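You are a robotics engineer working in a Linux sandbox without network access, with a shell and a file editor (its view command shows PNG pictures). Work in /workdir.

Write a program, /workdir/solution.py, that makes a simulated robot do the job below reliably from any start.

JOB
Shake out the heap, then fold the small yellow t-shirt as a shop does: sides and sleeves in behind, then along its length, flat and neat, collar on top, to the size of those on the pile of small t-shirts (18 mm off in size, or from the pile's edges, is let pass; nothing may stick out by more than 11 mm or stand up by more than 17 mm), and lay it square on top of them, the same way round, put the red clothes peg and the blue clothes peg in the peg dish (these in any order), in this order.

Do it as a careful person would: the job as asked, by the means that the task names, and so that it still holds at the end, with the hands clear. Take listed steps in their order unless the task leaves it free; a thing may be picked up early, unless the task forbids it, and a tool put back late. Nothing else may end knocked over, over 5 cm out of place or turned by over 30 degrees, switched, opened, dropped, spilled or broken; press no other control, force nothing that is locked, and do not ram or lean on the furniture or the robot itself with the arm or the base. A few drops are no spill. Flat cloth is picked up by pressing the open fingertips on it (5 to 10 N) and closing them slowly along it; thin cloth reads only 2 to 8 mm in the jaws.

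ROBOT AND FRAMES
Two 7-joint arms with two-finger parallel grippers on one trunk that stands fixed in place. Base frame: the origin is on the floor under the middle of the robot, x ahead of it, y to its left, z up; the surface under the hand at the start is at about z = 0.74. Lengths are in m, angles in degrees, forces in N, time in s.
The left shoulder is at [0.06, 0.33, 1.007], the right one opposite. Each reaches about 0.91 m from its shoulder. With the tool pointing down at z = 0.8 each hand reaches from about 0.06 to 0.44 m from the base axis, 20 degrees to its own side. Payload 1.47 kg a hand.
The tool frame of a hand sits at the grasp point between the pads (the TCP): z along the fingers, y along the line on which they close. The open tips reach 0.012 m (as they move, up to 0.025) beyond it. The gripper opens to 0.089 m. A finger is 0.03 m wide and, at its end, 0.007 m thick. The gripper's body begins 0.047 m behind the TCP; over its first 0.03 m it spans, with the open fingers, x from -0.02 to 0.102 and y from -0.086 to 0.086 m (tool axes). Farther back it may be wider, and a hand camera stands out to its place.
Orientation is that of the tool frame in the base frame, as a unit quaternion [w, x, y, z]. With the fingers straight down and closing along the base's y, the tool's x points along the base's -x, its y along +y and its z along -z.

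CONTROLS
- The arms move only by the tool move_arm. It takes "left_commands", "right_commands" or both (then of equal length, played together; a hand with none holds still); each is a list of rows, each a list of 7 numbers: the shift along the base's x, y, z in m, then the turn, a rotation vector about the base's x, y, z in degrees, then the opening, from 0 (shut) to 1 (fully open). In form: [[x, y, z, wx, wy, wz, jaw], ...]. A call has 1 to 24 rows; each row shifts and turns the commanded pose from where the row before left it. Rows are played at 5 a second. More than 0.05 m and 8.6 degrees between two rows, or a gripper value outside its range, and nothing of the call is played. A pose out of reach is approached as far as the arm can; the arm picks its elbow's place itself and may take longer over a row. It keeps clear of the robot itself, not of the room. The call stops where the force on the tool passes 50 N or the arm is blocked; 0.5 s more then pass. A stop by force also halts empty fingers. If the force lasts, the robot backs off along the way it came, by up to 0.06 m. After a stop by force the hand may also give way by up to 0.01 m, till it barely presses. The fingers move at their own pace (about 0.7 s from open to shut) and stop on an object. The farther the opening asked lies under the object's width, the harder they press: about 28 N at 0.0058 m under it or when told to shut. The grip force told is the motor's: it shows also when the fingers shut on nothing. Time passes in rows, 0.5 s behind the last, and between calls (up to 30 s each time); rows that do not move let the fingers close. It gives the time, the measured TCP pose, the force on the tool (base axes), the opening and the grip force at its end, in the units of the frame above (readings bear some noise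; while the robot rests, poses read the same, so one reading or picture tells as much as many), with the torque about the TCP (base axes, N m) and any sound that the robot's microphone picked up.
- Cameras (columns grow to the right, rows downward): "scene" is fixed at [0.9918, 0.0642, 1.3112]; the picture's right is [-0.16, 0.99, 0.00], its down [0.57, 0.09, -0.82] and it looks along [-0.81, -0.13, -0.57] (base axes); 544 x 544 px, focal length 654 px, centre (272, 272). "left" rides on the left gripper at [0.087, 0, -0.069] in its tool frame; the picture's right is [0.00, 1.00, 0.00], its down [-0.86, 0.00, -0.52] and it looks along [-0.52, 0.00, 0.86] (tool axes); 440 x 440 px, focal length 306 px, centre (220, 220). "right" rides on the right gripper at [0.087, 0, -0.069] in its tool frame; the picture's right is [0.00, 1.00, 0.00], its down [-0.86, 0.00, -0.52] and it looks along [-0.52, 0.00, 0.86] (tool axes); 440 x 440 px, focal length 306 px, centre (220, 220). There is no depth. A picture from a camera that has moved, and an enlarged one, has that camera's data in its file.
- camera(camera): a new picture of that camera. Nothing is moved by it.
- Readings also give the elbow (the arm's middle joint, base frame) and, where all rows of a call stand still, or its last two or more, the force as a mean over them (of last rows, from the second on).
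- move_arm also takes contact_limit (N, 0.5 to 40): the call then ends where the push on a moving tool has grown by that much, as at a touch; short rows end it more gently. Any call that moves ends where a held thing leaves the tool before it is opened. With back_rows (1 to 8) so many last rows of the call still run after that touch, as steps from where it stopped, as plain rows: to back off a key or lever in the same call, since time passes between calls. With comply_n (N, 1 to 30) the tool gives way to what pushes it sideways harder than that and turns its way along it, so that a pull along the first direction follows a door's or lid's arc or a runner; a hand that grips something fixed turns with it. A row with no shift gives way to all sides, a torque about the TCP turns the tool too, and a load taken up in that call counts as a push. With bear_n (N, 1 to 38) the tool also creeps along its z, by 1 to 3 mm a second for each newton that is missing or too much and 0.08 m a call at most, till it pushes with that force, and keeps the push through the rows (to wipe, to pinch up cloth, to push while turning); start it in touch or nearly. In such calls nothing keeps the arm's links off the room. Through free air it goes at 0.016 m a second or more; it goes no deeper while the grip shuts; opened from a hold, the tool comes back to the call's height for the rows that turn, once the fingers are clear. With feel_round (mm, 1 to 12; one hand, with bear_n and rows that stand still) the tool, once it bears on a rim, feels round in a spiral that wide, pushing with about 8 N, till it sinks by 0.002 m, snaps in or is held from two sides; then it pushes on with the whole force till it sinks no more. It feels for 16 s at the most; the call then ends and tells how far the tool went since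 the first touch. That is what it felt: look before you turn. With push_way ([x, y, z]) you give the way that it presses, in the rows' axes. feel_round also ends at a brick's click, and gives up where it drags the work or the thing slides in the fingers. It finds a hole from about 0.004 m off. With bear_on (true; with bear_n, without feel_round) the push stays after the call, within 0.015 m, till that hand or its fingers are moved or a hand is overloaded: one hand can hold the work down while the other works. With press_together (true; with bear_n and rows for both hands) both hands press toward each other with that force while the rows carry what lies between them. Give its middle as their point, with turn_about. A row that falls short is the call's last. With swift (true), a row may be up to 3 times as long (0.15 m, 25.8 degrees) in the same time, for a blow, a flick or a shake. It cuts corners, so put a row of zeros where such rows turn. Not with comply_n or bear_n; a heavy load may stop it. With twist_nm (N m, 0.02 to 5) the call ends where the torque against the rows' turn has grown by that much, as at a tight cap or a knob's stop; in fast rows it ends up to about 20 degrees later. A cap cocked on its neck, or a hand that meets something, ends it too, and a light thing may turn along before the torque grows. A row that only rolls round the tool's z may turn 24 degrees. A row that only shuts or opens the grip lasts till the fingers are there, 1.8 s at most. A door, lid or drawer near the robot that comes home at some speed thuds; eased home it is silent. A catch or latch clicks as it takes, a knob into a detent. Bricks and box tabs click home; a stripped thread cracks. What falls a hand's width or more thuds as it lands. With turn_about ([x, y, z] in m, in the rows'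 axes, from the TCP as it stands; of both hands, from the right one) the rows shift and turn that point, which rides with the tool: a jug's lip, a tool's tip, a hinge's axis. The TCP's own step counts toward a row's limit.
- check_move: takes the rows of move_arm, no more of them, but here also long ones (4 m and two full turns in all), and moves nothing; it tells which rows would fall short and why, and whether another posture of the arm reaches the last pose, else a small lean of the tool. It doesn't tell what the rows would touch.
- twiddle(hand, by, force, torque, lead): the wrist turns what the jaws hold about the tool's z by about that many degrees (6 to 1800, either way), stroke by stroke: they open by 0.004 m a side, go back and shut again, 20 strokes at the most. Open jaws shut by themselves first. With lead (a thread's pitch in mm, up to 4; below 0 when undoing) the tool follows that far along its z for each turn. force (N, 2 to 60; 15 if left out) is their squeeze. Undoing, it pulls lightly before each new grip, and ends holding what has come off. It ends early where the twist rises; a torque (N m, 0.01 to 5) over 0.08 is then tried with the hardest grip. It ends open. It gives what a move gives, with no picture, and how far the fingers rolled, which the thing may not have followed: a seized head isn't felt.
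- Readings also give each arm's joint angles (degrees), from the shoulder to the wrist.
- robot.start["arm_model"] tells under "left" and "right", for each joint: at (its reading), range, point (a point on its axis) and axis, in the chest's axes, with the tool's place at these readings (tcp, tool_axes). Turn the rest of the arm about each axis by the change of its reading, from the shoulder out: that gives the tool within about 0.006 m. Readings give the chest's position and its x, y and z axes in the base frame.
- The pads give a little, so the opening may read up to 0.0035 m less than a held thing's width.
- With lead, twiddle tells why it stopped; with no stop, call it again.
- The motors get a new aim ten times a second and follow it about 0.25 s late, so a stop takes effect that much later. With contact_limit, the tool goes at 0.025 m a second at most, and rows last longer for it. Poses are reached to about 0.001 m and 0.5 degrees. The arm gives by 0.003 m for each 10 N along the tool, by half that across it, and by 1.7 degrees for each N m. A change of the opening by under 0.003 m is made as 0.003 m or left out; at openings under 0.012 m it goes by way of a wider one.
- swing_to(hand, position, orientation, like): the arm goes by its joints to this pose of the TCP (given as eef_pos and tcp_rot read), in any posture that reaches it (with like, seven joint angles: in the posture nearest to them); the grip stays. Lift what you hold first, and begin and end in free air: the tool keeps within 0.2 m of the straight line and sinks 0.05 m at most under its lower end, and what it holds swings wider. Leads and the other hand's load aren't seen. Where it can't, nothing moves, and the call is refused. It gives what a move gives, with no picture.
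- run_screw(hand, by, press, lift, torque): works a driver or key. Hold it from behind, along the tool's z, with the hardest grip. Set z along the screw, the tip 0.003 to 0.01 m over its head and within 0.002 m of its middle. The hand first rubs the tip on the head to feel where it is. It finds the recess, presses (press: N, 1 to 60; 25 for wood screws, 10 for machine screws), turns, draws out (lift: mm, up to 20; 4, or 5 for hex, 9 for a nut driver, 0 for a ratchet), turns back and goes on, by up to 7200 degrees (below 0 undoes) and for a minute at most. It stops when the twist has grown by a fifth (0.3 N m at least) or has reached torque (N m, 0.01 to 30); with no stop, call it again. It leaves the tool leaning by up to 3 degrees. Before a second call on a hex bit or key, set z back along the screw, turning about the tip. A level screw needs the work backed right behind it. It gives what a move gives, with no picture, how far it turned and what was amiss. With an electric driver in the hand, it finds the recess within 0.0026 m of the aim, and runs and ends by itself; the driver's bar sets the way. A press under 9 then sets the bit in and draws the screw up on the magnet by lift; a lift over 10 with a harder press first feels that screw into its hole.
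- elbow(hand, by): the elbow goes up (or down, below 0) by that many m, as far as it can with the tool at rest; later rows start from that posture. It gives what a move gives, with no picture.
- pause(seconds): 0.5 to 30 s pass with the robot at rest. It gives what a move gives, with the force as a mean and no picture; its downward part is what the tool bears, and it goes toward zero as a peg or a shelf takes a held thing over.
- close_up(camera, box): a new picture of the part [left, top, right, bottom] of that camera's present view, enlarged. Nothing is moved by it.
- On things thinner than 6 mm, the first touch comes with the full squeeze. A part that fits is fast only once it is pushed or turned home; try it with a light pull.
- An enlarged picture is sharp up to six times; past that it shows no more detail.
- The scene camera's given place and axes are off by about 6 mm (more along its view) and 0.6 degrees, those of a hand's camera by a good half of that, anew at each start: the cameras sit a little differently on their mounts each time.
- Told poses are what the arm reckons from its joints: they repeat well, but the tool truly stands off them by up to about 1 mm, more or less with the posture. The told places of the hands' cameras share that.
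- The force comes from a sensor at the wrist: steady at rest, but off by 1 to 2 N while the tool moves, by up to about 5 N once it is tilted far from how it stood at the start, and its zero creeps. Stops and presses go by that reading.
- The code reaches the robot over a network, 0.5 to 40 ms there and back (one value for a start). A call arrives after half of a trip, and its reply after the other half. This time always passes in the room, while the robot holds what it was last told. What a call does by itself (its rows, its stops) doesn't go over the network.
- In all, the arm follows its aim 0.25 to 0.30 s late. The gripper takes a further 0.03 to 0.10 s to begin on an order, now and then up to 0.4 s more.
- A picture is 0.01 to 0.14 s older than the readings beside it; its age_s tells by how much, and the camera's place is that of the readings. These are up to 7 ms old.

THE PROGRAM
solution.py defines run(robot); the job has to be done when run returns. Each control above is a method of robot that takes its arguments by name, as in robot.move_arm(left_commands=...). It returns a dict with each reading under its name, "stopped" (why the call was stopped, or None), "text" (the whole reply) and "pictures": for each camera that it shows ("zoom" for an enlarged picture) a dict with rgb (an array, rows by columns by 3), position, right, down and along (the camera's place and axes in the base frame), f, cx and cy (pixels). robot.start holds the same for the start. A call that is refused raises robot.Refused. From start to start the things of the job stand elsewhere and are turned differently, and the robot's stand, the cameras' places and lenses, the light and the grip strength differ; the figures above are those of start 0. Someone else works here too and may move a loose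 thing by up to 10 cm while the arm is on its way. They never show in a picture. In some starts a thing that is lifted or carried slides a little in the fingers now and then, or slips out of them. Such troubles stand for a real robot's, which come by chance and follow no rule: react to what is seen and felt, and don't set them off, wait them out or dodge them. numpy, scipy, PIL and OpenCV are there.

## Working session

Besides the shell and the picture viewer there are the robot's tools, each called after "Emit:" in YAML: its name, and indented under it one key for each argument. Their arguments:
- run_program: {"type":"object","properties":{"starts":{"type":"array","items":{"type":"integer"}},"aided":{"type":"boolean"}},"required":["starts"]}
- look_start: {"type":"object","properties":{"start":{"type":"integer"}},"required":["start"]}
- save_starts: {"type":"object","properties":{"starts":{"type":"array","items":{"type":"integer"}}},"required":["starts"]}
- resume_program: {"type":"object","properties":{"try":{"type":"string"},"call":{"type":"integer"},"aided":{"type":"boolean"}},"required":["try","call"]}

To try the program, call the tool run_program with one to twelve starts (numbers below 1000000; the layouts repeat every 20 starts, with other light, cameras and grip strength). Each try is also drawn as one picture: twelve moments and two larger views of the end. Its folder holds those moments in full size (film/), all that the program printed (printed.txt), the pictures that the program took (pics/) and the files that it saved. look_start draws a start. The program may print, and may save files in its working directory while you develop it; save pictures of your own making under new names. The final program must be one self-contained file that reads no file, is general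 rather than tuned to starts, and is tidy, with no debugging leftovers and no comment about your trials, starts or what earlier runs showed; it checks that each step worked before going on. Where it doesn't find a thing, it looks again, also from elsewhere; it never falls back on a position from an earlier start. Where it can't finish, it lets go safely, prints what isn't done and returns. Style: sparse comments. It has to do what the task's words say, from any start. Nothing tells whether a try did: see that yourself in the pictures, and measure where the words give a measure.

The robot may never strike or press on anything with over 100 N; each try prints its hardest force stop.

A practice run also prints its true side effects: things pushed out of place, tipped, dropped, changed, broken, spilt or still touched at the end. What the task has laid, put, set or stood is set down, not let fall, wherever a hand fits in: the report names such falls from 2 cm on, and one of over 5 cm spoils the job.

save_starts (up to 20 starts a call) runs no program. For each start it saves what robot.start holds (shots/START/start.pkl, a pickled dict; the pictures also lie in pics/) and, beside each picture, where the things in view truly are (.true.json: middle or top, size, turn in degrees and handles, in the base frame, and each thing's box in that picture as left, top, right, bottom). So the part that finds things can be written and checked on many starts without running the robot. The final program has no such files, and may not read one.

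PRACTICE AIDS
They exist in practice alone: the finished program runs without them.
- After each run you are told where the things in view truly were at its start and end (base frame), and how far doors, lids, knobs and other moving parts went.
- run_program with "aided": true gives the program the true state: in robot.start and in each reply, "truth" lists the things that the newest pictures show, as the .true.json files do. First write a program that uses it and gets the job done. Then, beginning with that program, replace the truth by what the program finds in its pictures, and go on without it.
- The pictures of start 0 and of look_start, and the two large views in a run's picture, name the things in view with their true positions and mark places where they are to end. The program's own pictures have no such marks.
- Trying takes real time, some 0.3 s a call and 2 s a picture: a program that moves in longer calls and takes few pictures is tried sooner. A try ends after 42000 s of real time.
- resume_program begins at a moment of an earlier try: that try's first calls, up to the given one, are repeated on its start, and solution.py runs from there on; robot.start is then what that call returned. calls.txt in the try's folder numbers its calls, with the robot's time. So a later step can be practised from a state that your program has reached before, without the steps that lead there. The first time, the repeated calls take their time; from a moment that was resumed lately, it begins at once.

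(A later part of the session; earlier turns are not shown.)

```bash
cd /workdir; cat w/vis.py w/arms.py
```

```text
RES = 0.002
WOOD = np.array([185., 140., 98.])
GX, GY, GN = 1.15, 0.45, (520, 720)


def cell(xy):
    xy = np.asarray(xy, float)
    return np.stack([GY - xy[..., 1], GX - xy[..., 0]], -1) / RES


def place(uv):
    uv = np.asarray(uv, float)
    return np.stack([GX - uv[..., 1] * RES, GY - uv[..., 0] * RES], -1)


GRID = place(np.dstack(np.meshgrid(np.arange(GN[1]), np.arange(GN[0]))))


def filled(outline):
    return cv2.fillPoly(np.zeros(GN, 'u1'), [cv2.convexHull(cell(outline).round().astype('i4'))], 1)


def disc(r):
    n = 2 * int(round(r / RES)) + 1
    return cv2.getStructuringElement(cv2.MORPH_ELLIPSE, (n, n))


def opened(mask, r):
    return cv2.morphologyEx(mask.astype('u1'), cv2.MORPH_OPEN, disc(r))


def closed(mask, r):
    return cv2.morphologyEx(mask.astype('u1'), cv2.MORPH_CLOSE, disc(r))


def blobs(mask, least=0.):
    """The filled outlines of a mask, largest first."""
    found = cv2.findContours(mask.astype('u1'), cv2.RETR_EXTERNAL, cv2.CHAIN_APPROX_NONE)[0]
    found = sorted((c for c in found if cv2.contourArea(c) * RES ** 2 > least), key=cv2.contourArea, reverse=True)
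    return [Blob(c) for c in found[:8]]


class Blob:
    def __init__(self, contour):
        self.mask = cv2.drawContours(np.zeros(GN, 'u1'), [contour], -1, 1, -1)
        self.edge = place(contour[:, 0])
        self.points = place(np.argwhere(self.mask)[:, ::-1])
        self.centre = self.points.mean(0)
        self.area = len(self.points) * RES ** 2

    def turn(self, r):
        """How sharply the outline turns outward at each of its points, seen over a length r."""
        n = int(r / RES / 1.1)
        back, ahead = self.edge - np.roll(self.edge, n, 0), np.roll(self.edge, -n, 0) - self.edge
        return wrap(angle(ahead.T) - angle(back.T))

    def inside(self, xy, inset):
        """A place just inside the outline near xy, and the way that leads outward from it."""
        rim = self.edge[np.argmin(norm(self.edge - xy, axis=1))]
        out = unit(rim - self.points[norm(self.points - rim, axis=1) < 0.04].mean(0))
        return rim - inset * out, out

    def tip(self, toward):
        """The corner that lies far out in a direction."""
        return self.edge[np.argmax(self.edge @ toward + 0.0005 * self.turn(0.025))]

    def flap(self):
        """The corner of a square flap, as a cuff makes it: the inner end of a straight stretch between two corners."""
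        whole = blobs(filled(self.edge))[0]
        turn, n = whole.turn(0.035), len(whole.edge)
        gap = np.array([norm(self.edge - p, axis=1).min() for p in whole.edge])
        best = -1e9, 0, 0
        for i in range(n):
            for j in range(i + 36, i + 50):
                run = np.arange(i, j) % n
                bow = np.abs((whole.edge[run] - whole.edge[i]) @ leftof(unit(whole.edge[j % n] - whole.edge[i])))
                best = max(best, (turn[i] + turn[j % n] - 6000 * (bow + gap[run]).mean(), i, j % n))
        end = min(whole.edge[list(best[1:])], key=lambda p: norm(p - whole.centre))
        return self.edge[np.argmax(self.turn(0.018) - 3000 * norm(self.edge - end, axis=1))]

    def hem(self):
        """The two corners of a square end as wide as the shirt's body, if one faces the robot."""
        best, some = (0,), self.points[::3]
        for u in map(way, range(-60, 61, 2)):
            along, across = some @ u, some @ leftof(u)
            start = np.percentile(along, 1)
            band = across[along < start + 0.12]
            width = np.ptp(np.percentile(band, [0.5, 99.5]))
            fill = 3 * len(band) * RES ** 2 / (0.122 * width)
            if 0.27 < width < 0.385 and fill > best[0]:
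                best = fill, u, start
        if best[0] < 0.95 or self.area < 0.1:
            return None
        _, u, start = best
        rim = self.edge[self.edge @ u < start + 0.12]
        return [rim[np.argmax(rim @ (side * leftof(u) - u))] for side in (1, -1)]

    def flank(self, origin, u, side, stations):
        """How far the outline lies from an axis, to one side of it, at stations along it."""
        along, out = (self.edge - origin) @ u, side * (self.edge - origin) @ leftof(u)
        return np.array([out[np.abs(along - s) < 0.004].max(initial=-1) for s in stations])

    def frame(self, guess):
        """Middle, axis (the one nearest to a guess), length and width of a rectangular thing."""
        chords = np.roll(self.edge, -5, 0) - np.roll(self.edge, 5, 0)
        slopes = angle(chords.T)
        mean = np.degrees(np.angle(np.exp(4j * np.radians(slopes)).sum())) / 4
        for _ in range(3):
            off = wrap(slopes - mean, 90)
            mean += np.sum(off[np.abs(off) < 15]) / max(1, np.sum(np.abs(off) < 15))
        u = way(guess + wrap(mean - guess, 90))
        ends = []
        for e in (u, leftof(u)):
            stations = np.linspace(*np.percentile((self.points - self.centre) @ leftof(e), [12, 88]), 15)
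            ends.append([np.median(self.flank(self.centre, leftof(e), side, stations)) for side in (-1, 1)])
        (front, back), (left, right) = ends
        return self.centre + (front - back) / 2 * u + (left - right) / 2 * leftof(u), u, front + back, left + right

    def long_axis(self):
        return np.linalg.eigh(np.cov(self.points.T))[1][:, 1]


def grown(mask, r):
    return cv2.distanceTransform((mask == 0).astype('u1'), cv2.DIST_L2, 3) * RES <= r


def smooth(values, weight, r, doubt=1e-3):
    """The local mean of values over the places that have weight."""
    def blur(a):
        small = cv2.resize(a.astype('f4'), None, fx=0.25, fy=0.25, interpolation=cv2.INTER_AREA)
        return cv2.resize(cv2.GaussianBlur(small, (0, 0), r / RES / 4), GN[::-1])
    return blur(values * weight) / (blur(weight) + doubt)


def laid(pic, image, height):
    """A camera's image as it falls on a level plane."""
    ray = np.dstack([GRID, np.full(GN, TABLE + height)]) - pic['position']
    depth = np.maximum(ray @ pic['along'], 1e-3)
    u = pic['cx'] + pic['f'] * (ray @ pic['right']) / depth - 0.5
    v = pic['cy'] + pic['f'] * (ray @ pic['down']) / depth - 0.5
    return cv2.remap(image, u.astype('f4'), v.astype('f4'), cv2.INTER_LINEAR)


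def tall_things(views):
    """Where two views from above agree best on a plane well above the table, and the wickerwork that joins on."""
    grains = []
    for view in views:
        grey = np.log(np.asarray(view.pic['rgb'], 'f4')[..., 1:].mean(2) + 8)
        grains.append(cv2.GaussianBlur(grey, (0, 0), 1) - cv2.GaussianBlur(grey, (0, 0), 3))
        grains[-1][3 * len(grey) // 4:] = 0
    heights, match = np.arange(-0.03, 0.13, 0.005), []
    for height in heights:
        a, b = (laid(view.pic, grain, height) for view, grain in zip(views, grains))
        match.append(cv2.GaussianBlur(a * b, (0, 0), 6) / (cv2.GaussianBlur(a * a + b * b, (0, 0), 6) / 2 + 2e-5))
    sure, height = np.max(match, 0) > 0.55, heights[np.argmax(match, 0)]
    known = [grown(v.sure, 0.04) | grown(opened(v.colours['teal'], 0.01), 0.02) for v in views]
    raised = sure & (height > np.median(height[sure]) + 0.055) & ~np.any(known, 0)
    raised = closed(opened(raised, 0.006), 0.03)
    straw = opened(closed(np.all([view.straw for view in views], 0), 0.006), 0.02) & grown(raised, 0.13)
    return [filled(b.edge) for b in blobs(raised | straw, 0.0012) if raised[b.mask > 0].sum() * RES ** 2 > 0.0012]


class Room:
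    """Tells how far places lie from what stands on the table; things: a mask for each height."""

    def __init__(self, things):
        depth = lambda mask: cv2.distanceTransform(mask.astype('u1'), cv2.DIST_L2, 3) * RES
        self.maps = {height: depth(mask == 0) - depth(mask) for height, mask in things.items()}

    def gap(self, points):
        points = np.atleast_2d(points)
        col, row = np.clip(cell(points[:, :2]), 0, (GN[1] - 1, GN[0] - 1)).astype(int).T
        return min(np.maximum(far[row, col], points[:, 2] - TABLE - height).min() for height, far in self.maps.items())

    def hand_gap(self, nib, rot):
        return self.gap(nib + rot.apply(HULL))


class View:
    """A picture laid out on a level plane, with its colours sorted."""

    def __init__(self, pic, height=0.005):
        self.pic = pic
        rgb = cv2.GaussianBlur(np.asarray(pic['rgb'], 'f4'), (0, 0), 0.7)
        flat = laid(pic, np.dstack([rgb, np.ones(rgb.shape[:2], 'f4')]), height)
        self.seen = flat[..., 3] > 0.999
        self.rgb = flat[..., :3] * self.seen[..., None]
        r, g, b = np.moveaxis(self.rgb + 1, 2, 0)
        woody = (r > g) & (g > b) & (b > 0.55 * g) & (g > 60) & (r > 1.15 * b)
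        wood = np.median(self.rgb[woody], axis=0) if woody.sum() > 500 else WOOD
        hue = (g - b) / np.maximum(r - b, 8) - (wood[1] - wood[2]) / (wood[0] - wood[2])
        rich = wood[2] / wood[1] - b / g
        warm = (r > g * 0.97) & (r > 1.25 * b) & (g > 18)
        dim = np.clip(1 - g / wood[1], 0, 1)
        self.sure = opened(warm & (hue + 0.45 * rich - 0.22 * dim > 0.2) & (hue > 0.08) & (rich > 0.22), 0.004)
        bare = woody & (np.abs(hue) < 0.06) & (r < 252) & ~grown(self.sure, 0.03)
        hue = hue - smooth(hue, bare, 0.05)
        soft = cv2.GaussianBlur(hue, (0, 0), 1.5)
        # Overexposed wood looks yellowish, so there the cloth has to outdo the wood around it.
        glare = woody & (r > 250) & (rich < 0.05) & (g < 235) & ~grown(self.sure, 0.06)
        bar = 0.028 + (r > 248) * 2 * smooth(np.maximum(hue, 0), glare, 0.05, 0.04)
        plain = (hue + 0.45 * rich - 0.22 * dim > 0.08) & (hue > 0.055) & (rich > 0.06)
        shiny = (soft > bar) & (hue > 0.6 * bar) & (dim < 0.1)
        self.yellow = warm & (plain & grown(self.sure, 0.03) | shiny & grown(self.sure, 0.12))
        self.straw = warm & (soft > bar - 0.006)
        r, g, b = np.moveaxis((self.rgb + 4) * (WOOD / wood) * (wood[1] / WOOD[1]), 2, 0)
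        self.colours = {'green': (g > 1.08 * r) & (g > 1.14 * b) & (g > 0.25 * wood[1]),
                        'teal': (g > 1.25 * r) & (b > 0.86 * g) & (b < 1.22 * g),
                        'blue': (b > 1.25 * g) & (b > 1.3 * r),
                        'red': (r > 1.9 * g) & (r > 1.9 * b) & ((b > 0.55 * g) | (r > 2.6 * g)) & (r > 0.25 * wood[0]),
                        'pale': rich < -0.14}

    def shirt(self):
        cloth = closed(self.yellow, 0.002)
        cloth |= closed(cloth, 0.03) & grown(self.motif(), 0.006)
        found = blobs(opened(cloth, 0.004), 0.004)
        return max(found, key=lambda b: self.sure[b.mask > 0].sum(), default=None)

    def motif(self):
        return (self.colours['pale'] | self.colours['red']) & ~self.colours['teal'] & ~self.colours['green']

    def printed(self, shirt, inset):
        """Whether the print on the shirt's front is in view."""
        return (self.motif() & (cv2.erode(shirt.mask, disc(inset)) > 0)).sum() > 80

    def things(self, colour, least, most=1.):
        mask = closed(self.colours[colour], 0.004) & ~closed(self.sure, 0.04 * (colour in ('red', 'blue')))
        return [b for b in blobs(opened(mask, 0.002), least) if b.area < most]

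    def table_edge(self, xy):
        """How far ahead the table begins, on the robot's side of xy."""
        (left, top), (right, _) = cell([xy + [-0.14, 0.12], xy - [0, 0.12]]).astype(int)
        light = cv2.blur(np.log(self.rgb[top:, left:right] + 10), (5, 3))
        valid = self.seen[top:, left:right]
        change = np.abs(light[:-7] - light[7:]).max(2) * (valid[:-7] & valid[7:])
        change = np.percentile(change, 30, axis=1)
        first = np.argmax(change > min(0.12, 0.5 * change.max()))
        return place([0, top + first + 6])[0]


class Unfinished(Exception):
    pass


class Arms:
    """Moves the hands; places are those of the shut fingertips."""

    def __init__(self, robot):
        self.robot = robot
        self.now = robot.start
        self.jaw = {h: 1. for h in HANDS}
        self.grip = {}
        self.room = None

    def rot(self, hand):
        return Rot.from_quat(np.roll(self.now[hand + '_tcp_rot'], -1))

    def nib(self, hand):
        return np.array(self.now[hand + '_eef_pos']) + NIB * self.rot(hand).apply(UP)

    def force(self, hand):
        return np.array(self.now[hand + '_force'])

    def holding(self, hands):
        return [h for h in hands if self.now[h + '_width'] > 0.0009]

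    def there(self, hand, nib, slack=0.012):
        return norm(self.nib(hand) - nib) < slack

    def play(self, rows, **options):
        for i in range(0, len(next(iter(rows.values()))), 24):
            part = {h + '_commands': np.array(r[i:i + 24], float).tolist() for h, r in rows.items()}
            self.now = self.robot.move_arm(**part, **options)
            for h in rows:
                self.jaw[h] = part[h + '_commands'][-1][6]
            if self.now['stopped']:
                return False
        return True

    def move(self, paths, step=0.048, **options):
        """paths: for each hand a list of (nib, orientation, opening); what is left out stays."""
        last = {h: (self.nib(h), self.rot(h), self.jaw[h]) for h in paths}
        rows = {h: [] for h in paths}
        turn = 8.4 * min(2.5, max(1, step / 0.048))
        for stops in zip(*paths.values()):
            legs, n = {}, 1
            for h, stop in zip(paths, stops):
                p0, r0, j0 = last[h]
                p1, r1, j1 = last[h] = [*stop, *last[h][len(stop):]]
                spin = (r1 * r0.inv()).as_rotvec(degrees=True)
                shift = p1 - p0 - NIB * (r1.apply(UP) - r0.apply(UP))
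                n = max(n, int(np.ceil(max(norm(shift) / step, norm(spin) / turn) - 1e-6)))
                legs[h] = shift, spin, j0, j1
            for h, (shift, spin, j0, j1) in legs.items():
                rows[h] += [[*shift / n, *spin / n, j] for j in np.linspace(j0, j1, n + 1)[1:]]
        return self.play(rows, swift=step > 0.049, **options)

    def swing(self, hand, nib, rot):
        self.now = self.robot.swing_to(hand=hand, position=(nib - NIB * rot.apply(UP)).tolist(),
                                       orientation=np.roll(rot.as_quat(), 1).tolist(), like=POSTURE[hand])

    def askew(self, hand):
        """How far the elbow has strayed sideways from above the line between shoulder and wrist."""
        wrist = self.nib(hand) - 0.27 * self.rot(hand).apply(UP)
        return abs((self.now[hand + '_elbow'] - SHOULDER[hand])[:2] @ leftof(way(azimuth(hand, wrist))))

    def travel(self, poses):
        """Takes empty hands to (nib, orientation, opening), clear of what lies on the table."""
        def path(hand):
            start, (nib, rot, jaw) = self.nib(hand), poses[hand]
            turn = (rot * self.rot(hand).inv()).as_rotvec()
            vias = [(np.maximum(start + share * (nib - start), [-1, -2, TABLE + 0.135]), Rot.from_rotvec(share * turn) * self.rot(hand))
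                    for share in (0.2, 0.85)]
            return vias + [(nib, rot, jaw)]
        for hands in (list(poses), *([h] for h in poses)):
            hands = [h for h in hands if not self.there(h, poses[h][0], 0.02) or self.jaw[h] != poses[h][2]
                     or (poses[h][1] * self.rot(h).inv()).magnitude() > 0.08]
            if hands:
                self.move({h: path(h) for h in hands}, 0.11)
        for hand in poses:
            if self.askew(hand) > ASKEW[hand] or self.now[hand + '_elbow'][1] > SHOULDER['left'][1] + 0.04:
                self.raise_elbow(hand)
        return all(self.there(h, poses[h][0], 0.02) for h in poses)

    def raise_elbow(self, hand):
        try:
            self.now = self.robot.elbow(hand=hand, by=0.2)
        except self.robot.Refused:
            pass

    def untwist(self, hand):
        """Swings an arm whose shoulder or wrist has turned over back to its usual posture."""
        joints = self.now[hand + '_joint angles']
        if abs(joints[2]) > 85 or abs(joints[4]) > 120:
            pose = self.nib(hand), self.rot(hand), self.jaw[hand]
            high = np.maximum(pose[0], [-1, -2, TABLE + 0.2])
            if not self.there(hand, high):
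                self.move({hand: [(high,)]}, 0.11)
            try:
                self.swing(hand, high, pose[1])
            except self.robot.Refused as trouble:
                say('     > swing refused', trouble)
            self.travel({hand: pose})

    def above(self, hand, nib):
        rot = reaching(hand, nib, self.grip[hand])
        return next(nib + z * UP for z in np.arange(0, 0.2, 0.01) if self.room.hand_gap(nib + z * UP, rot) > 0.002 or z > 0.11)

    def carry(self, paths, step=0.048):
        """Takes held cloth through places, above what stands there; tells whether every hand still holds it."""
        paths = {h: [self.above(h, p) for p in path] for h, path in paths.items()}
        for _ in range(3):
            self.move({h: [(p, reaching(h, p, self.grip[h])) for p in path] for h, path in paths.items()}, step)
            if len(self.holding(paths)) < len(paths):
                return False
            if all(self.there(h, path[-1], 0.02) for h, path in paths.items()) \
                    or any(word in (self.now['stopped'] or '') for word in ('force', 'blocked')):
                break
            passed = min(np.argmin(norm(np.array(path) - self.nib(h), axis=1)) for h, path in paths.items())
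            paths = {h: path[min(passed + 1, len(path) - 1):] for h, path in paths.items()}
        return True

    def pinch(self, targets, width=0.04, lift=0.03):
        """Picks up flat cloth; targets: for each hand a place and an orientation."""
        if not all(targets.values()):
            return False
        poses = {}
        for h, (nib, rot) in targets.items():
            self.grip[h] = rot
            rise = np.abs(rot.inv().apply(UP)[:2]) @ (0.012, width / 2)
            poses[h] = nib + (0.002 + rise) * UP + shortening(width) * rot.apply(UP), rot
        if not self.travel({h: (p + 0.07 * UP, r, width / FULL) for h, (p, r) in poses.items()}):
            return False
        self.move({h: [(p + z * UP, r) for z in (0.04, 0.018, 0.004, 0)] for h, (p, r) in poses.items()})
        if not all(self.there(h, p, 0.014) for h, (p, r) in poses.items()):
            self.release(targets)
            return False
        rows = {}
        for h in targets:
            trim = np.interp(self.force(h)[2], (0.8, 1.6, 5, 25), (-0.003, -0.0012, 0, 0.006))
            rock = 0.0012 * way(heading_of(self.grip[h]))
            rows[h] = [[*rock * (-1) ** k, trim * (k == 0), 0, 0, 0, width / FULL * max(0, 1 - (k + 1) / 4)]
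                       for k in range(8)] + [[0, 0, lift / 3, 0, 0, 0, 0], [0, 0, lift * 2 / 3, 0, 0, 0, 0]]
        self.play(rows)
        if len(self.holding(targets)) < len(targets):
            self.move({h: [(np.r_[self.nib(h)[:2], p[2] + 0.008],)] for h, (p, r) in poses.items()})
            self.release(targets)
            return False
        return True

    def gather(self, edges, u, bite, clear, steepest, press):
        """Takes all layers at an edge of folded cloth: one finger bears on them, the other sweeps in along the table."""
        self.grip.update(abreast(u))
        wide = bite + clear

        def stop(hand, width, height, thick=0.):
            rot = abreast(u, min(steepest, np.degrees(thick / (width + 0.007))))[hand]
            return fingertips(edges[hand] + (bite - width / 2) * u, height, rot, width), rot, width / FULL

        if not self.travel({h: stop(h, wide, 0.07) for h in edges}):
            return False
        self.untwist('right')
        free = {h: self.force(h)[2] for h in edges}
        self.move({h: [stop(h, wide, z) for z in (0.04, 0.02, 0.008, 0.004)] for h in edges})
        if all(self.there(h, stop(h, wide, 0.004)[0], 0.01) for h in edges):
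            thick = {h: max(0.002, self.nib(h)[2] - stop(h, wide, 0)[0][2] - 0.0005 * beyond(3 + free[h] - self.force(h)[2])) for h in edges}
            say('  seat', np.array(list(thick.values())))
            widths = *[wide] * 4, *np.linspace(wide, 0.008, round(wide / 0.007))
            self.move({h: [stop(h, w, -0.001, thick[h]) for w in widths] for h in edges}, bear_n=press)
            self.play({h: [[0, 0, z, 0, 0, 0, 0] for z in (0.0005, 0.001, 0.001, 0.02)] for h in edges})
            if len(self.holding(edges)) == len(edges):
                return True
        self.release(edges, -u)
        return False

    def release(self, hands, away=np.zeros(2)):
        def path(hand):
            nibs = [self.nib(hand) + [*far * away, up] for far, up in RETREAT]
            return [(nib, reaching(hand, nib, self.rot(hand), 0.624), 0.3) for nib in nibs]
        self.move({h: path(h) for h in hands})

    def shake(self, hands, size):
        self.play({h: [[0, 0, -size, 0, 0, 0, 0], [0] * 7, [0, 0, size, 0, 0, 0, 0], [0] * 7] * 2 for h in hands},
                  swift=True)
        return len(self.holding(hands)) == len(hands)
```

```bash
cd /workdir; for r in runs/02[3-7]_start*; do f=$(grep -h '^flat' $r/log.txt | tail -1 | sed 's/.*area/area/'); p=$(grep -h '^packet' $r/log.txt | head -1 | awk '{print $(NF-1), $NF}'); res=$(grep -h '^RESULT' $r/log.txt | tail -1 | cut -c1-45); st=$(grep -c '^STATE' $r/log.txt); echo "$(basename $r) n=$st $f | $p | $res"; done; ls runs/027_start806; head -c 1500 runs/027_start806/calls.txt; cat w/hm.py; cat w/fake.py; cat w/var.py; cat w/mall.sh
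```

```text
023_start500 n=0  | 0.2466 0.2111 | RESULT [-0.011 -0.006 -0.009 -0.005] (array([
023_start501 n=0  | 0.2454 0.2113 | RESULT [-0.01  -0.007 -0.01  -0.005] (array([
023_start502 n=0  | 0.247 0.2119 | RESULT [-0.01  -0.006 -0.01  -0.005] (array([
023_start503 n=0  | 0.245 0.2108 | RESULT [-0.012 -0.005 -0.007 -0.005] (array([
023_start505 n=0  | 0.2466 0.2115 | RESULT [-0.011 -0.007 -0.009 -0.004] (array([
023_start509 n=0  | 0.245 0.2119 | RESULT [-0.011 -0.007 -0.01  -0.005] (array([
023_start510 n=0  | 0.2459 0.2101 | RESULT [-0.009 -0.006 -0.01  -0.005] (array([
023_start513 n=0  | 0.2458 0.2118 | RESULT [-0.011 -0.007 -0.01  -0.004] (array([
023_start514 n=0  | 0.2459 0.2101 | RESULT [-0.011 -0.007 -0.011 -0.006] (array([
023_start516 n=0  | 0.2454 0.2104 | RESULT [-0.011 -0.007 -0.01  -0.006] (array([
023_start517 n=0  | 0.2453 0.2112 | RESULT [-0.01  -0.006 -0.01  -0.005] (array([
023_start519 n=0  | 0.2458 0.2118 | RESULT [-0.01  -0.007 -0.01  -0.005] (array([
024_start600 n=5 area 0.159 len 0.4529 half 0.1755 askew 0.016 sleeves 0.1904 |  | 
024_start601 n=5 area 0.1641 len 0.4713 half 0.1744 askew 0.0114 sleeves 0.2048 | 0.2373 0.2114 | RESULT [-0.011 -0.037 -0.012  0.129] (array([
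024_start602 n=4 area 0.1624 len 0.462 half 0.1762 askew 0.0212 sleeves 0.2064 | 0.2453 0.2142 | 
024_start603 n=10 area 0.1748 len 0.482 half 0.1788 askew 0.0003 sleeves 0.212 | 0.2474 0.2052 | RESULT [-0.017 -0.022  0.007  0.103] (array([
024_start605 n=10 area 0.1503 len 0.4288 half 0.1777 askew 0.0213 sleeves 0.2125 |  | 
024_start606 n=8 area 0.1659 len 0.464 half 0.1804 askew -0.0004 sleeves 0.1886 | 0.2441 0.231 | 
024_start609 n=5 area 0.1671 len 0.4621 half 0.1785 askew 0.008 sleeves 0.2176 | 0.2318 0.2071 | 
024_start611 n=10 area 0.147 len 0.4759 half 0.152 askew 0.0212 sleeves 0.1852 |  | 
024_start613 n=10 area 0.1335 len 0.3711 half 0.1773 askew -0.0933 sleeves 0.2428 |  | 
024_start616 n=5 area 0.1732 len 0.4755 half 0.1816 askew 0.0055 sleeves 0.2093 | 0.2494 0.2094 | 
024_start617 n=4 area 0.159 len 0.4542 half 0.1755 askew 0.0242 sleeves 0.217 | 0.253 0.2113 | RESULT [ 0.005 -0.037 -0.006  0.098] (array([
024_start619 n=5 area 0.1736 len 0.4916 half 0.1761 askew 0.018 sleeves 0.2067 | 0.2501 0.228 | 
025_start700 n=4 area 0.17 len 0.4704 half 0.1758 askew 0.0074 sleeves 0.2137 | 0.2359 0.2023 | RESULT [ 0.008 -0.004 -0.006 -0.003] (array([
025_start702 n=4 area 0.1686 len 0.4736 half 0.1793 askew 0.0122 sleeves 0.1968 | 0.2416 0.2178 | RESULT [ 0.002 -0.    -0.007  0.006] (array([
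025_start703 n=5 area 0.1739 len 0.486 half 0.18 askew 0.0042 sleeves 0.21 | 0.2508 0.2117 | RESULT [-0.005  0.005 -0.007 -0.004] (array([
025_start704 n=5 area 0.1741 len 0.4828 half 0.1782 askew 0.0175 sleeves 0.211 | 0.2412 0.2037 | RESULT [ 0.002 -0.003 -0.011 -0.003] (array([
025_start705 n=5 area 0.1663 len 0.4523 half 0.1782 askew 0.0151 sleeves 0.2179 | 0.235 0.2342 | RESULT [-0.002  0.013  0.001  0.011] (array([
025_start707 n=5 area 0.1748 len 0.478 half 0.18 askew 0.0048 sleeves 0.21 | 0.2437 0.2074 | RESULT [-0.005 -0.004 -0.005 -0.001] (array([
025_start708 n=4 area 0.178 len 0.4817 half 0.1802 askew 0.0112 sleeves 0.2154 | 0.2497 0.2091 | RESULT [ 0.001  0.002 -0.006 -0.004] (array([
025_start710 n=5 area 0.1717 len 0.4711 half 0.1793 askew 0.0127 sleeves 0.2147 | 0.2442 0.2038 | RESULT [ 0.009  0.005  0.004 -0.003] (array([
025_start712 n=5 area 0.1754 len 0.4787 half 0.1792 askew 0.0013 sleeves 0.2188 | 0.2417 0.2073 | RESULT [-0.009 -0.    -0.006 -0.004] (array([
025_start713 n=4 area 0.1763 len 0.4822 half 0.1819 askew 0.0114 sleeves 0.2182 | 0.2462 0.2175 | RESULT [-0.003  0.003  0.001  0.004] (array([
025_start716 n=5 area 0.1757 len 0.4861 half 0.179 askew 0.0066 sleeves 0.2152 | 0.2422 0.214 | RESULT [ 0.004  0.008 -0.007  0.001] (array([
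025_start718 n=6 area 0.1316 len 0.3758 half 0.1766 askew -0.1785 sleeves 0.2319 |  | 
026_start5 n=0  |  | 
027_start801 n=7 area 0.1333 len 0.3472 half 0.1795 askew -0.0063 sleeves 0.2716 |  | 
027_start805 n=5 area 0.1703 len 0.4833 half 0.1786 askew 0.0052 sleeves 0.2122 | 0.2533 0.2074 | 
027_start806 n=4 area 0.1778 len 0.4886 half 0.1801 askew 0.0026 sleeves 0.2193 | 0.2488 0.2083 | RESULT [ 0.005  0.006 -0.008 -0.002] (array([
027_start809 n=4 area 0.1797 len 0.4765 half 0.1823 askew 0.0074 sleeves 0.2205 |  | 
027_start810 n=6 area 0.1772 len 0.4703 half 0.1827 askew 0.0125 sleeves 0.2186 | 0.2606 0.2316 | RESULT [-0.009  0.012  0.005  0.011] (array([
027_start811 n=6 area 0.1734 len 0.4678 half 0.1816 askew -0.0044 sleeves 0.2137 | 0.2373 0.2092 | RESULT [ 0.01   0.004 -0.001 -0.   ] (array([
027_start812 n=7 area 0.1461 len 0.3978 half 0.1886 askew 0.0044 sleeves 0.2143 |  | 
027_start814 n=7  |  | 
027_start815 n=5 area 0.1682 len 0.4536 half 0.178 askew 0.0247 sleeves 0.2312 | 0.2478 0.224 | RESULT [-0.003  0.008 -0.001  0.011] (array([
027_start816 n=7  |  | 
027_start817 n=8 area 0.134 len 0.3528 half 0.1814 askew -0.0142 sleeves 0.2677 |  | 
027_start819 n=7 area 0.1765 len 0.4781 half 0.18 askew -0.0081 sleeves 0.2205 | 0.2493 0.2091 | RESULT [-0.001  0.003 -0.002 -0.006] (array([
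calls.txt
film
film.png
log.txt
pics
printed.txt
solution.py
1 3.6 s swing_to
2 7.3 s swing_to
3 8.5 s move_arm
4 8.5 s camera
5 9.8 s move_arm
6 9.8 s camera
7 11.9 s move_arm
8 12.0 s camera
9 14.0 s move_arm
10 14.1 s camera
11 16.2 s move_arm
12 16.2 s camera
13 20.2 s move_arm
14 20.3 s camera
15 22.7 s move_arm
16 24.0 s move_arm
17 26.7 s move_arm
18 28.4 s move_arm
19 30.2 s move_arm
20 32.6 s move_arm
21 34.3 s move_arm
22 38.6 s move_arm
23 41.0 s move_arm
24 43.0 s move_arm
25 43.1 s camera
26 45.9 s move_arm
27 48.0 s move_arm
28 51.3 s move_arm
29 54.3 s move_arm
30 55.8 s move_arm
31 57.3 s move_arm
32 58.1 s move_arm
33 58.9 s move_arm
34 59.7 s move_arm
35 60.5 s move_arm
36 61.4 s move_arm
37 63.9 s move_arm
38 65.8 s move_arm
39 68.6 s move_arm
40 70.9 s move_arm
41 73.5 s move_arm
42 73.6 s camera
43 77.0 s move_arm
44 78.3 s move_arm
45 81.0 s move_arm
46 83.7 s move_arm
47 85.2 s move_arm
48 86.0 s move_arm
49 86.9 s move_arm
50 87.6 s move_arm
51 89.8 s move_arm
52 93.2 s move_arm
53 95.6 s move_arm
54 98.1 s move_arm
55 98.1 s camera
56 101.7 s move_arm
57 103.1 s move_arm
58 106.4 s move_arm
59 108.6 s move_arm
60 111.2 s move_arm
61 114.1 s move_arm
62 114.1 s camera
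63 116.9 s move_arm
64 118.2 s move_arm
65 120.9 s move_arm
66 123.9 s move_arm
67 126.2 s move_arm
68 129.5 s move_arm
69 129.5 s camera
70 132.6 s move_arm
71 134.8 s move_arm
72 137.8 s move_arm
73 139.5 s move_arm
74 142.2 s move_arm
75 142.3 s camera
76 145.0 s move_arm
77 146.2 s elbow
78 147.6 s move_arm
79 149.2 s move_arm
80 151.9 s move_aimport sys; sys.path.insert(0,'/workdir/w')
from rv import *
def hmap(pa,pb,c,W=0.32,res=0.001,zs=np.arange(0.77,0.845,0.001)):
    def grain(p):
        g=np.log(p['rgb'].astype('f4')[...,:2].mean(2)+8); q=dict(p); q['rgb']=cv2.GaussianBlur(g,(0,0),0.7)-cv2.GaussianBlur(g,(0,0),3); return q
    a,b=grain(pa),grain(pb); S=[]
    box=(c[0]-W/2,c[0]+W/2,c[1]-W/2,c[1]+W/2)
    for z in zs:
        A,B=ortho(a,*box,res,z),ortho(b,*box,res,z); bl=lambda x:cv2.GaussianBlur(x,(0,0),0.006/res)
        S.append(bl(A*B)/np.sqrt(bl(A*A)*bl(B*B)+1e-10))
    S=np.array(S); return zs[S.argmax(0)],S.max(0),box
if __name__=='__main__':
    run=sys.argv[1]; tiles=[]
    for s in sys.argv[2].split(','):
        ls=looks(f'/workdir/runs/{run}_start{s}'); t=ls[-1][3]; c=t['centre']
        pa,pb=load(ls[-2][0]),load(ls[-1][0]); Z,Q,box=hmap(pa,pb,c)
        im=ortho(pa,*box,0.001,0.803)[:320,:320].copy(); Z=Z[:320,:320];Q=Q[:320,:320]
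        r,g,b=np.moveaxis(im.astype('f4')+1,2,0); m=cv2.erode(cv2.morphologyEx(((b<0.45*g)&(r>g)).astype('u1'),cv2.MORPH_CLOSE,np.ones((61,61))),np.ones((9,9)))>0
        col=cv2.applyColorMap(np.clip((Z-0.785)/0.04*255,0,255).astype('u1'),cv2.COLORMAP_TURBO)[...,::-1].copy(); col[Q<0.35]=0
        v=Z[m&(Q>0.5)]; print(s,t['top_z'],np.percentile(v,[10,50,90,99]).round(4),m.mean())
        cv2.putText(im,f"{s} top {t['top_z']}",(4,14),0,0.5,(0,0,255),1); tiles.append(np.vstack([im,col]))
    n=5; tiles+=[tiles[0]*0]*(-len(tiles)%n)
    save('/workdir/w/a.png',np.vstack([np.hstack(tiles[i:i+n]) for i in range(0,len(tiles),n)]))
SH = {'poly': None, 'on': False}
def flat_poly(o, u, k=1.):
    h = [(0, .1725), (.27, .1725), (.262, .215), (.345, .23), (.43, .16), (.46, .06)]
    return np.array([o + k * a * u + b * leftof(u) for a, b in h + [(a, -b) for a, b in h[::-1]]])
def rect(c, u, L, W):
    SH['rect'] = np.array(c), u, L, W
    SH['poly'] = corners(c, u, L, W)
real_shirt = View.shirt
def fake_shirt(self):
    if SH['poly'] is None: return real_shirt(self)
    if SH['on']: return next(iter(View(self.pic, 0.035).things('green', 0.01)), None)
    m = cv2.fillPoly(np.zeros(GN, 'u1'), [cell(SH['poly']).round().astype('i4')], 1) & self.seen
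    return next(iter(blobs(m, 0.004)), None)
View.shirt = fake_shirt
real_motif = View.motif
View.motif = lambda s: real_motif(s) & (SH['poly'] is None)
real_holding = Arms.holding
Arms.holding = lambda s, hs: list(hs) if SH['poly'] is not None else real_holding(s, hs)
real_release = Arms.release
def fake_release(s, hands, away=np.zeros(2)):
    f = sys._getframe(1)
    if f.f_code.co_name == 'lay_over': f = f.f_back
    L = f.f_locals; name = f.f_code.co_name
    mid = np.mean([s.nib(h)[:2] for h in hands], 0)
    if SH['poly'] is None: pass
    elif name == 'trail':
        SH['poly'] = np.array([mid + a * LINE + b * leftof(LINE) for a, b in ((-.01, 0), (.1, .06), (.4, .08), (.48, 0), (.4, -.08), (.1, -.06))])
    elif name == 'spread':
        if L['drag'][0] > 0: SH['poly'] = flat_poly(mid - 0.29 * L['drag'], L['drag'], 0.93)
        else: SH['poly'] = flat_poly(mid + 0.01 * L['drag'], -L['drag'])
    elif name == 'fold_side':
        P = SH['poly'] - L['origin']; a, b = P @ L['u'], P @ L['v']
        SH['poly'] = L['origin'] + a[:, None] * L['u'] + (np.minimum(b, L['self'].crease(a)) + L['pull'])[:, None] * L['v']
    elif name == 'hem_over':
        rect(L['self'].origin + (L['collar'] - 0.122) * L['u'], L['u'], 0.245, 0.21)
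    elif name == 'lay_on_pile':
        SH['on'] = True
    real_release(s, hands, away)
Arms.release = fake_release
real_slide = Job.slide
def slide(s, middle, goal, turn, base=0.):
    real_slide(s, middle, goal, turn, base)
    c, u, L, W = SH['rect']; rect(goal, way(angle(u) + turn), L, W)
Job.slide = slide
real_survey = Job.survey
def survey(s):
    real_survey(s); a = s.arms; c = s.shirt.centre
    if not OFFLINE:
        for k in range(3):
            xy, out = s.shirt.inside(s.shirt.flap(), 0.023 + 0.008 * k)
            if a.pinch({'right': s.stand('right', xy, natural('right', xy, angle(out)))}, 0.045): break
        a.carry({'right': [at(xy, 0.2)]}, 0.1); a.grip['right'] = facing(-40)
        a.carry({'right': [at([0.5, -0.5], 0.62), at([0.2, -1.1], 0.6)]}, 0.1)
        a.play({'right': [[0, 0, 0, 0, 0, 0, 1]] * 4})
    SH['poly'] = np.array([c + 0.1 * way(t) for t in range(0, 360, 30)])
    s.home()
Job.survey = survey
_lift = Job.lift
Job.lift = lambda s, *a: _lift(s, *a) or True
OFFLINE = 'mock' in sys.modules or 'mock3' in sys.argv[0]

def stereo(j, xy):
    j.park(['left'])
    for dy in (-0.06, 0.06): j.peek(xy + [-0.02, dy], 0.04, 0.36)
def dev_shirt(s):
    s.flatten('heap')
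    packet = s.fold()
    if not (packet and np.abs(packet[2:] - s.size).max() < 0.06): raise Unfinished('size')
    worst = s.stack(packet)
    say('WORST', worst)
    if s.load:
        stereo(s, s.pile); s.pat(); say('PATTED'); s.misfit()
_slide = Job.slide
def slide(s, middle, goal, turn, base=0.):
    s.slid = base > 0; say('SLIDE', middle, goal - middle, turn, base)
    _slide(s, middle, goal, turn, base)
Job.slide = slide
_carry = Arms.carry
def carry(s, paths, step=0.048):
    if sys._getframe(1).f_code.co_name == 'lift':
        _carry(s, {h: [at((p[0] + p[1]) / 2, 0.06)] for h, p in paths.items()}, step)
        for c in HANDS: s.robot.camera(camera=c)
        paths = {h: p[1:] for h, p in paths.items()}
    return _carry(s, paths, step)
Arms.carry = carry
_spread, _shake = Job.spread, Job.shake_out
def late():
    if time.time() - T0 > 4300: raise Unfinished('flatten took too long')
Job.spread = lambda s, *a: late() or _spread(s, *a)
Job.shake_out = lambda s, *a: late() or _shake(s, *a)
Job.do_shirt = dev_shirt
Job.do_pegs = lambda s: None
cd /workdir; for i in "$@"; do echo $i; done | xargs -P 2 -I{} sh -c 'python3 w/mock3.py {} > /tmp/o{}.txt 2>&1'
for i in "$@"; do echo $i $(cat /tmp/o$i.txt | tail -1) $(grep -h 'berth\|Trace\|Error' /tmp/m$i/log.txt | cut -c1-70) pushes $(grep -c '^push' /tmp/m$i/log.txt); done
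```

```bash
cd /workdir; rm -f w/a.png; python3 w/hm.py 025 700,702,703,704,707,708,710,712,713,716; cat w/rv.py; grep -h "truth" runs/025_start707/log.txt | tail -2; grep -h "truth" runs/025_start707/log.txt | head -1; python3 - <<'E'
import json,glob
f=sorted(glob.glob('/workdir/shots/0/pics/*scene*true*'))
print(open(f[0]).read()[:3000])
E
```

```text
700 0.815 [0.794 0.801 0.807 0.812] 0.383544921875
702 0.817 [0.793 0.802 0.81  0.813] 0.451171875
703 0.814 [0.8   0.808 0.814 0.816] 0.4463671875
704 0.821 [0.792 0.799 0.807 0.81 ] 0.33818359375
707 0.818 [0.795 0.804 0.814 0.839] 0.446435546875
708 0.819 [0.8   0.806 0.813 0.817] 0.400478515625
710 0.834 [0.795 0.809 0.822 0.83 ] 0.38994140625
712 0.822 [0.797 0.807 0.816 0.832] 0.363330078125
713 0.827 [0.8   0.81  0.821 0.837] 0.451904296875
716 0.819 [0.796 0.803 0.811 0.831] 0.487412109375
import sys; sys.path.insert(0,'/workdir/w')
from util import *
import re
def looks(d):
    fs=sorted(f for f in glob.glob(d+'/pics/*.png') if not os.path.basename(f).startswith('000'))
    L=open(d+'/log.txt').read().split('\n'); out=[]; tag='start'
    for i,l in enumerate(L):
        m=re.match(r'#(\d+) look (\w+)',l)
        if m and m[2]!='start':
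            t=eval(L[i+1].split('truth ')[1]) if 'truth {' in L[i+1] else None
            out.append((int(m[1]),m[2],t,tag))
        m=re.match(r'#(\d+) \[.*?\] ([\w.]+)',l)
        if m: tag=m[2]
    return [(f,)+o for f,o in zip(fs,out)]
def tile(f,n,cam,t,tag,size,box,name='',marks=True):
    p=load(f); res=(box[1]-box[0])/size
    if cam!='right': im=cv2.resize(p['rgb'],(size,size),interpolation=cv2.INTER_AREA)
    else:
        if 'transfer' in tag or 'place' in tag:
            c=p['position']; box=(c[0]-0.2,c[0]+0.3,c[1]-0.22,c[1]+0.28); res=0.5/size; z=0.78
        else: z=0.745
        im=ortho(p,*box,res,z)[:size,:size].copy()
        if t and marks:
            for nm,q in zip(['H1','H2','S1','S2','N'],t['own_corners']+[t['neck']]):
                uv=(int((box[3]-q[1])/res),int((box[1]-q[0])/res)); cv2.circle(im,uv,2,(255,0,255),-1); cv2.putText(im,nm,(uv[0]+3,uv[1]),0,0.35,(255,0,255),1)
    cv2.putText(im,f"{name} #{n} {tag.split('.')[0]} {(t['lies_open'],t['top_z']) if t else ''}",(4,14),0,0.42,(0,0,255),1)
    return im
if __name__=='__main__':
    run=sys.argv[1]; size=int(sys.argv[3]); sel=eval(sys.argv[4]); rows=[]; W=float(sys.argv[5]) if len(sys.argv)>5 else 0.64
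    for s in sys.argv[2].split(','):
        d=f'/workdir/runs/{run}_start{s}' if run!='-' else f'/workdir/runs/{s}'; ls=looks(d)
        c=load(next(l for l in ls if l[2]=='right')[0])['position']; cx=c[0]+0.12; cy=c[1]+0.04
        box=(cx-W/2,cx+W/2,cy-W/2,cy+W/2)
        rows.append([tile(*l,size,box,s) for i,l in enumerate(ls) if sel(i,l)])
    n=max(map(len,rows))
    save('/workdir/w/a.png',np.vstack([np.hstack(r+[r[0]*0]*(n-len(r))) for r in rows]))
   truth {'centre': [0.509, -0.652, 0.795], 'corners': [[0.623, -0.567, 0.784], [0.414, -0.549, 0.8], [0.393, -0.733, 0.794], [0.623, -0.752, 0.783]], 'top_z': 0.818, 'own_corners': [[0.611, -0.675, 0.791], [0.622, -0.707, 0.798], [0.494, -0.695, 0.79], [0.545, -0.59, 0.79]], 'lies_open': 0.26, 'neck': [0.618, -0.668, 0.796]}
   truth {'centre': [0.509, -0.652, 0.795], 'corners': [[0.623, -0.567, 0.784], [0.414, -0.549, 0.8], [0.393, -0.733, 0.794], [0.623, -0.752, 0.783]], 'top_z': 0.818, 'own_corners': [[0.611, -0.675, 0.791], [0.622, -0.707, 0.798], [0.494, -0.695, 0.79], [0.545, -0.59, 0.79]], 'lies_open': 0.26, 'neck': [0.618, -0.668, 0.796]}
   truth {'centre': [0.487, -0.296, 0.776], 'corners': [[0.601, -0.357, 0.742], [0.463, -0.201, 0.747], [0.379, -0.227, 0.75], [0.506, -0.409, 0.749]], 'top_z': 0.872, 'own_corners': [[0.404, -0.287, 0.742], [0.495, -0.27, 0.742], [0.505, -0.398, 0.741], [0.43, -0.223, 0.741]], 'lies_open': 0.17, 'neck': [0.583, -0.36, 0.742]}
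{"time_s": 0.0, "things": [{"name": "small yellow t-shirt", "centre": [0.487, -0.196, 0.776], "corners": [[0.601, -0.257, 0.742], [0.463, -0.101, 0.747], [0.379, -0.127, 0.75], [0.506, -0.309, 0.749]], "top_z": 0.872, "own_corners": [[0.404, -0.187, 0.742], [0.495, -0.17, 0.742], [0.505, -0.297, 0.741], [0.43, -0.122, 0.741]], "lies_open": 0.17, "neck": [0.583, -0.26, 0.742], "box": [20, 307, 216, 472]}, {"name": "red clothes peg", "centre": [0.326, 0.133, 0.745], "size": [0.074, 0.018, 0.011], "yaw": -81.0, "tilt": 0, "foot_top_z": [0.74, 0.751], "box": [375, 331, 433, 346]}, {"name": "peg dish", "top": [0.506, 0.143, 0.744], "size": [0.074, 0.104], "yaw": -83.0}, {"name": "blue clothes peg", "centre": [0.399, 0.149, 0.745], "size": [0.074, 0.018, 0.011], "yaw": -88.0, "tilt": 0, "foot_top_z": [0.74, 0.751], "box": [387, 368, 449, 387]}, {"name": "peg dish", "centre": [0.506, 0.143, 0.754], "size": [0.085, 0.115, 0.028], "yaw": -83.0, "tilt": 0, "foot_top_z": [0.74, 0.768], "box": [372, 394, 466, 493]}, {"name": "small linen hamper", "centre": [0.757, 0.176, 0.785], "size": [0.165, 0.215, 0.09], "yaw": -62.0, "tilt": 0, "foot_top_z": [0.74, 0.83], "box": [359, 504, 526, 544]}]}
```

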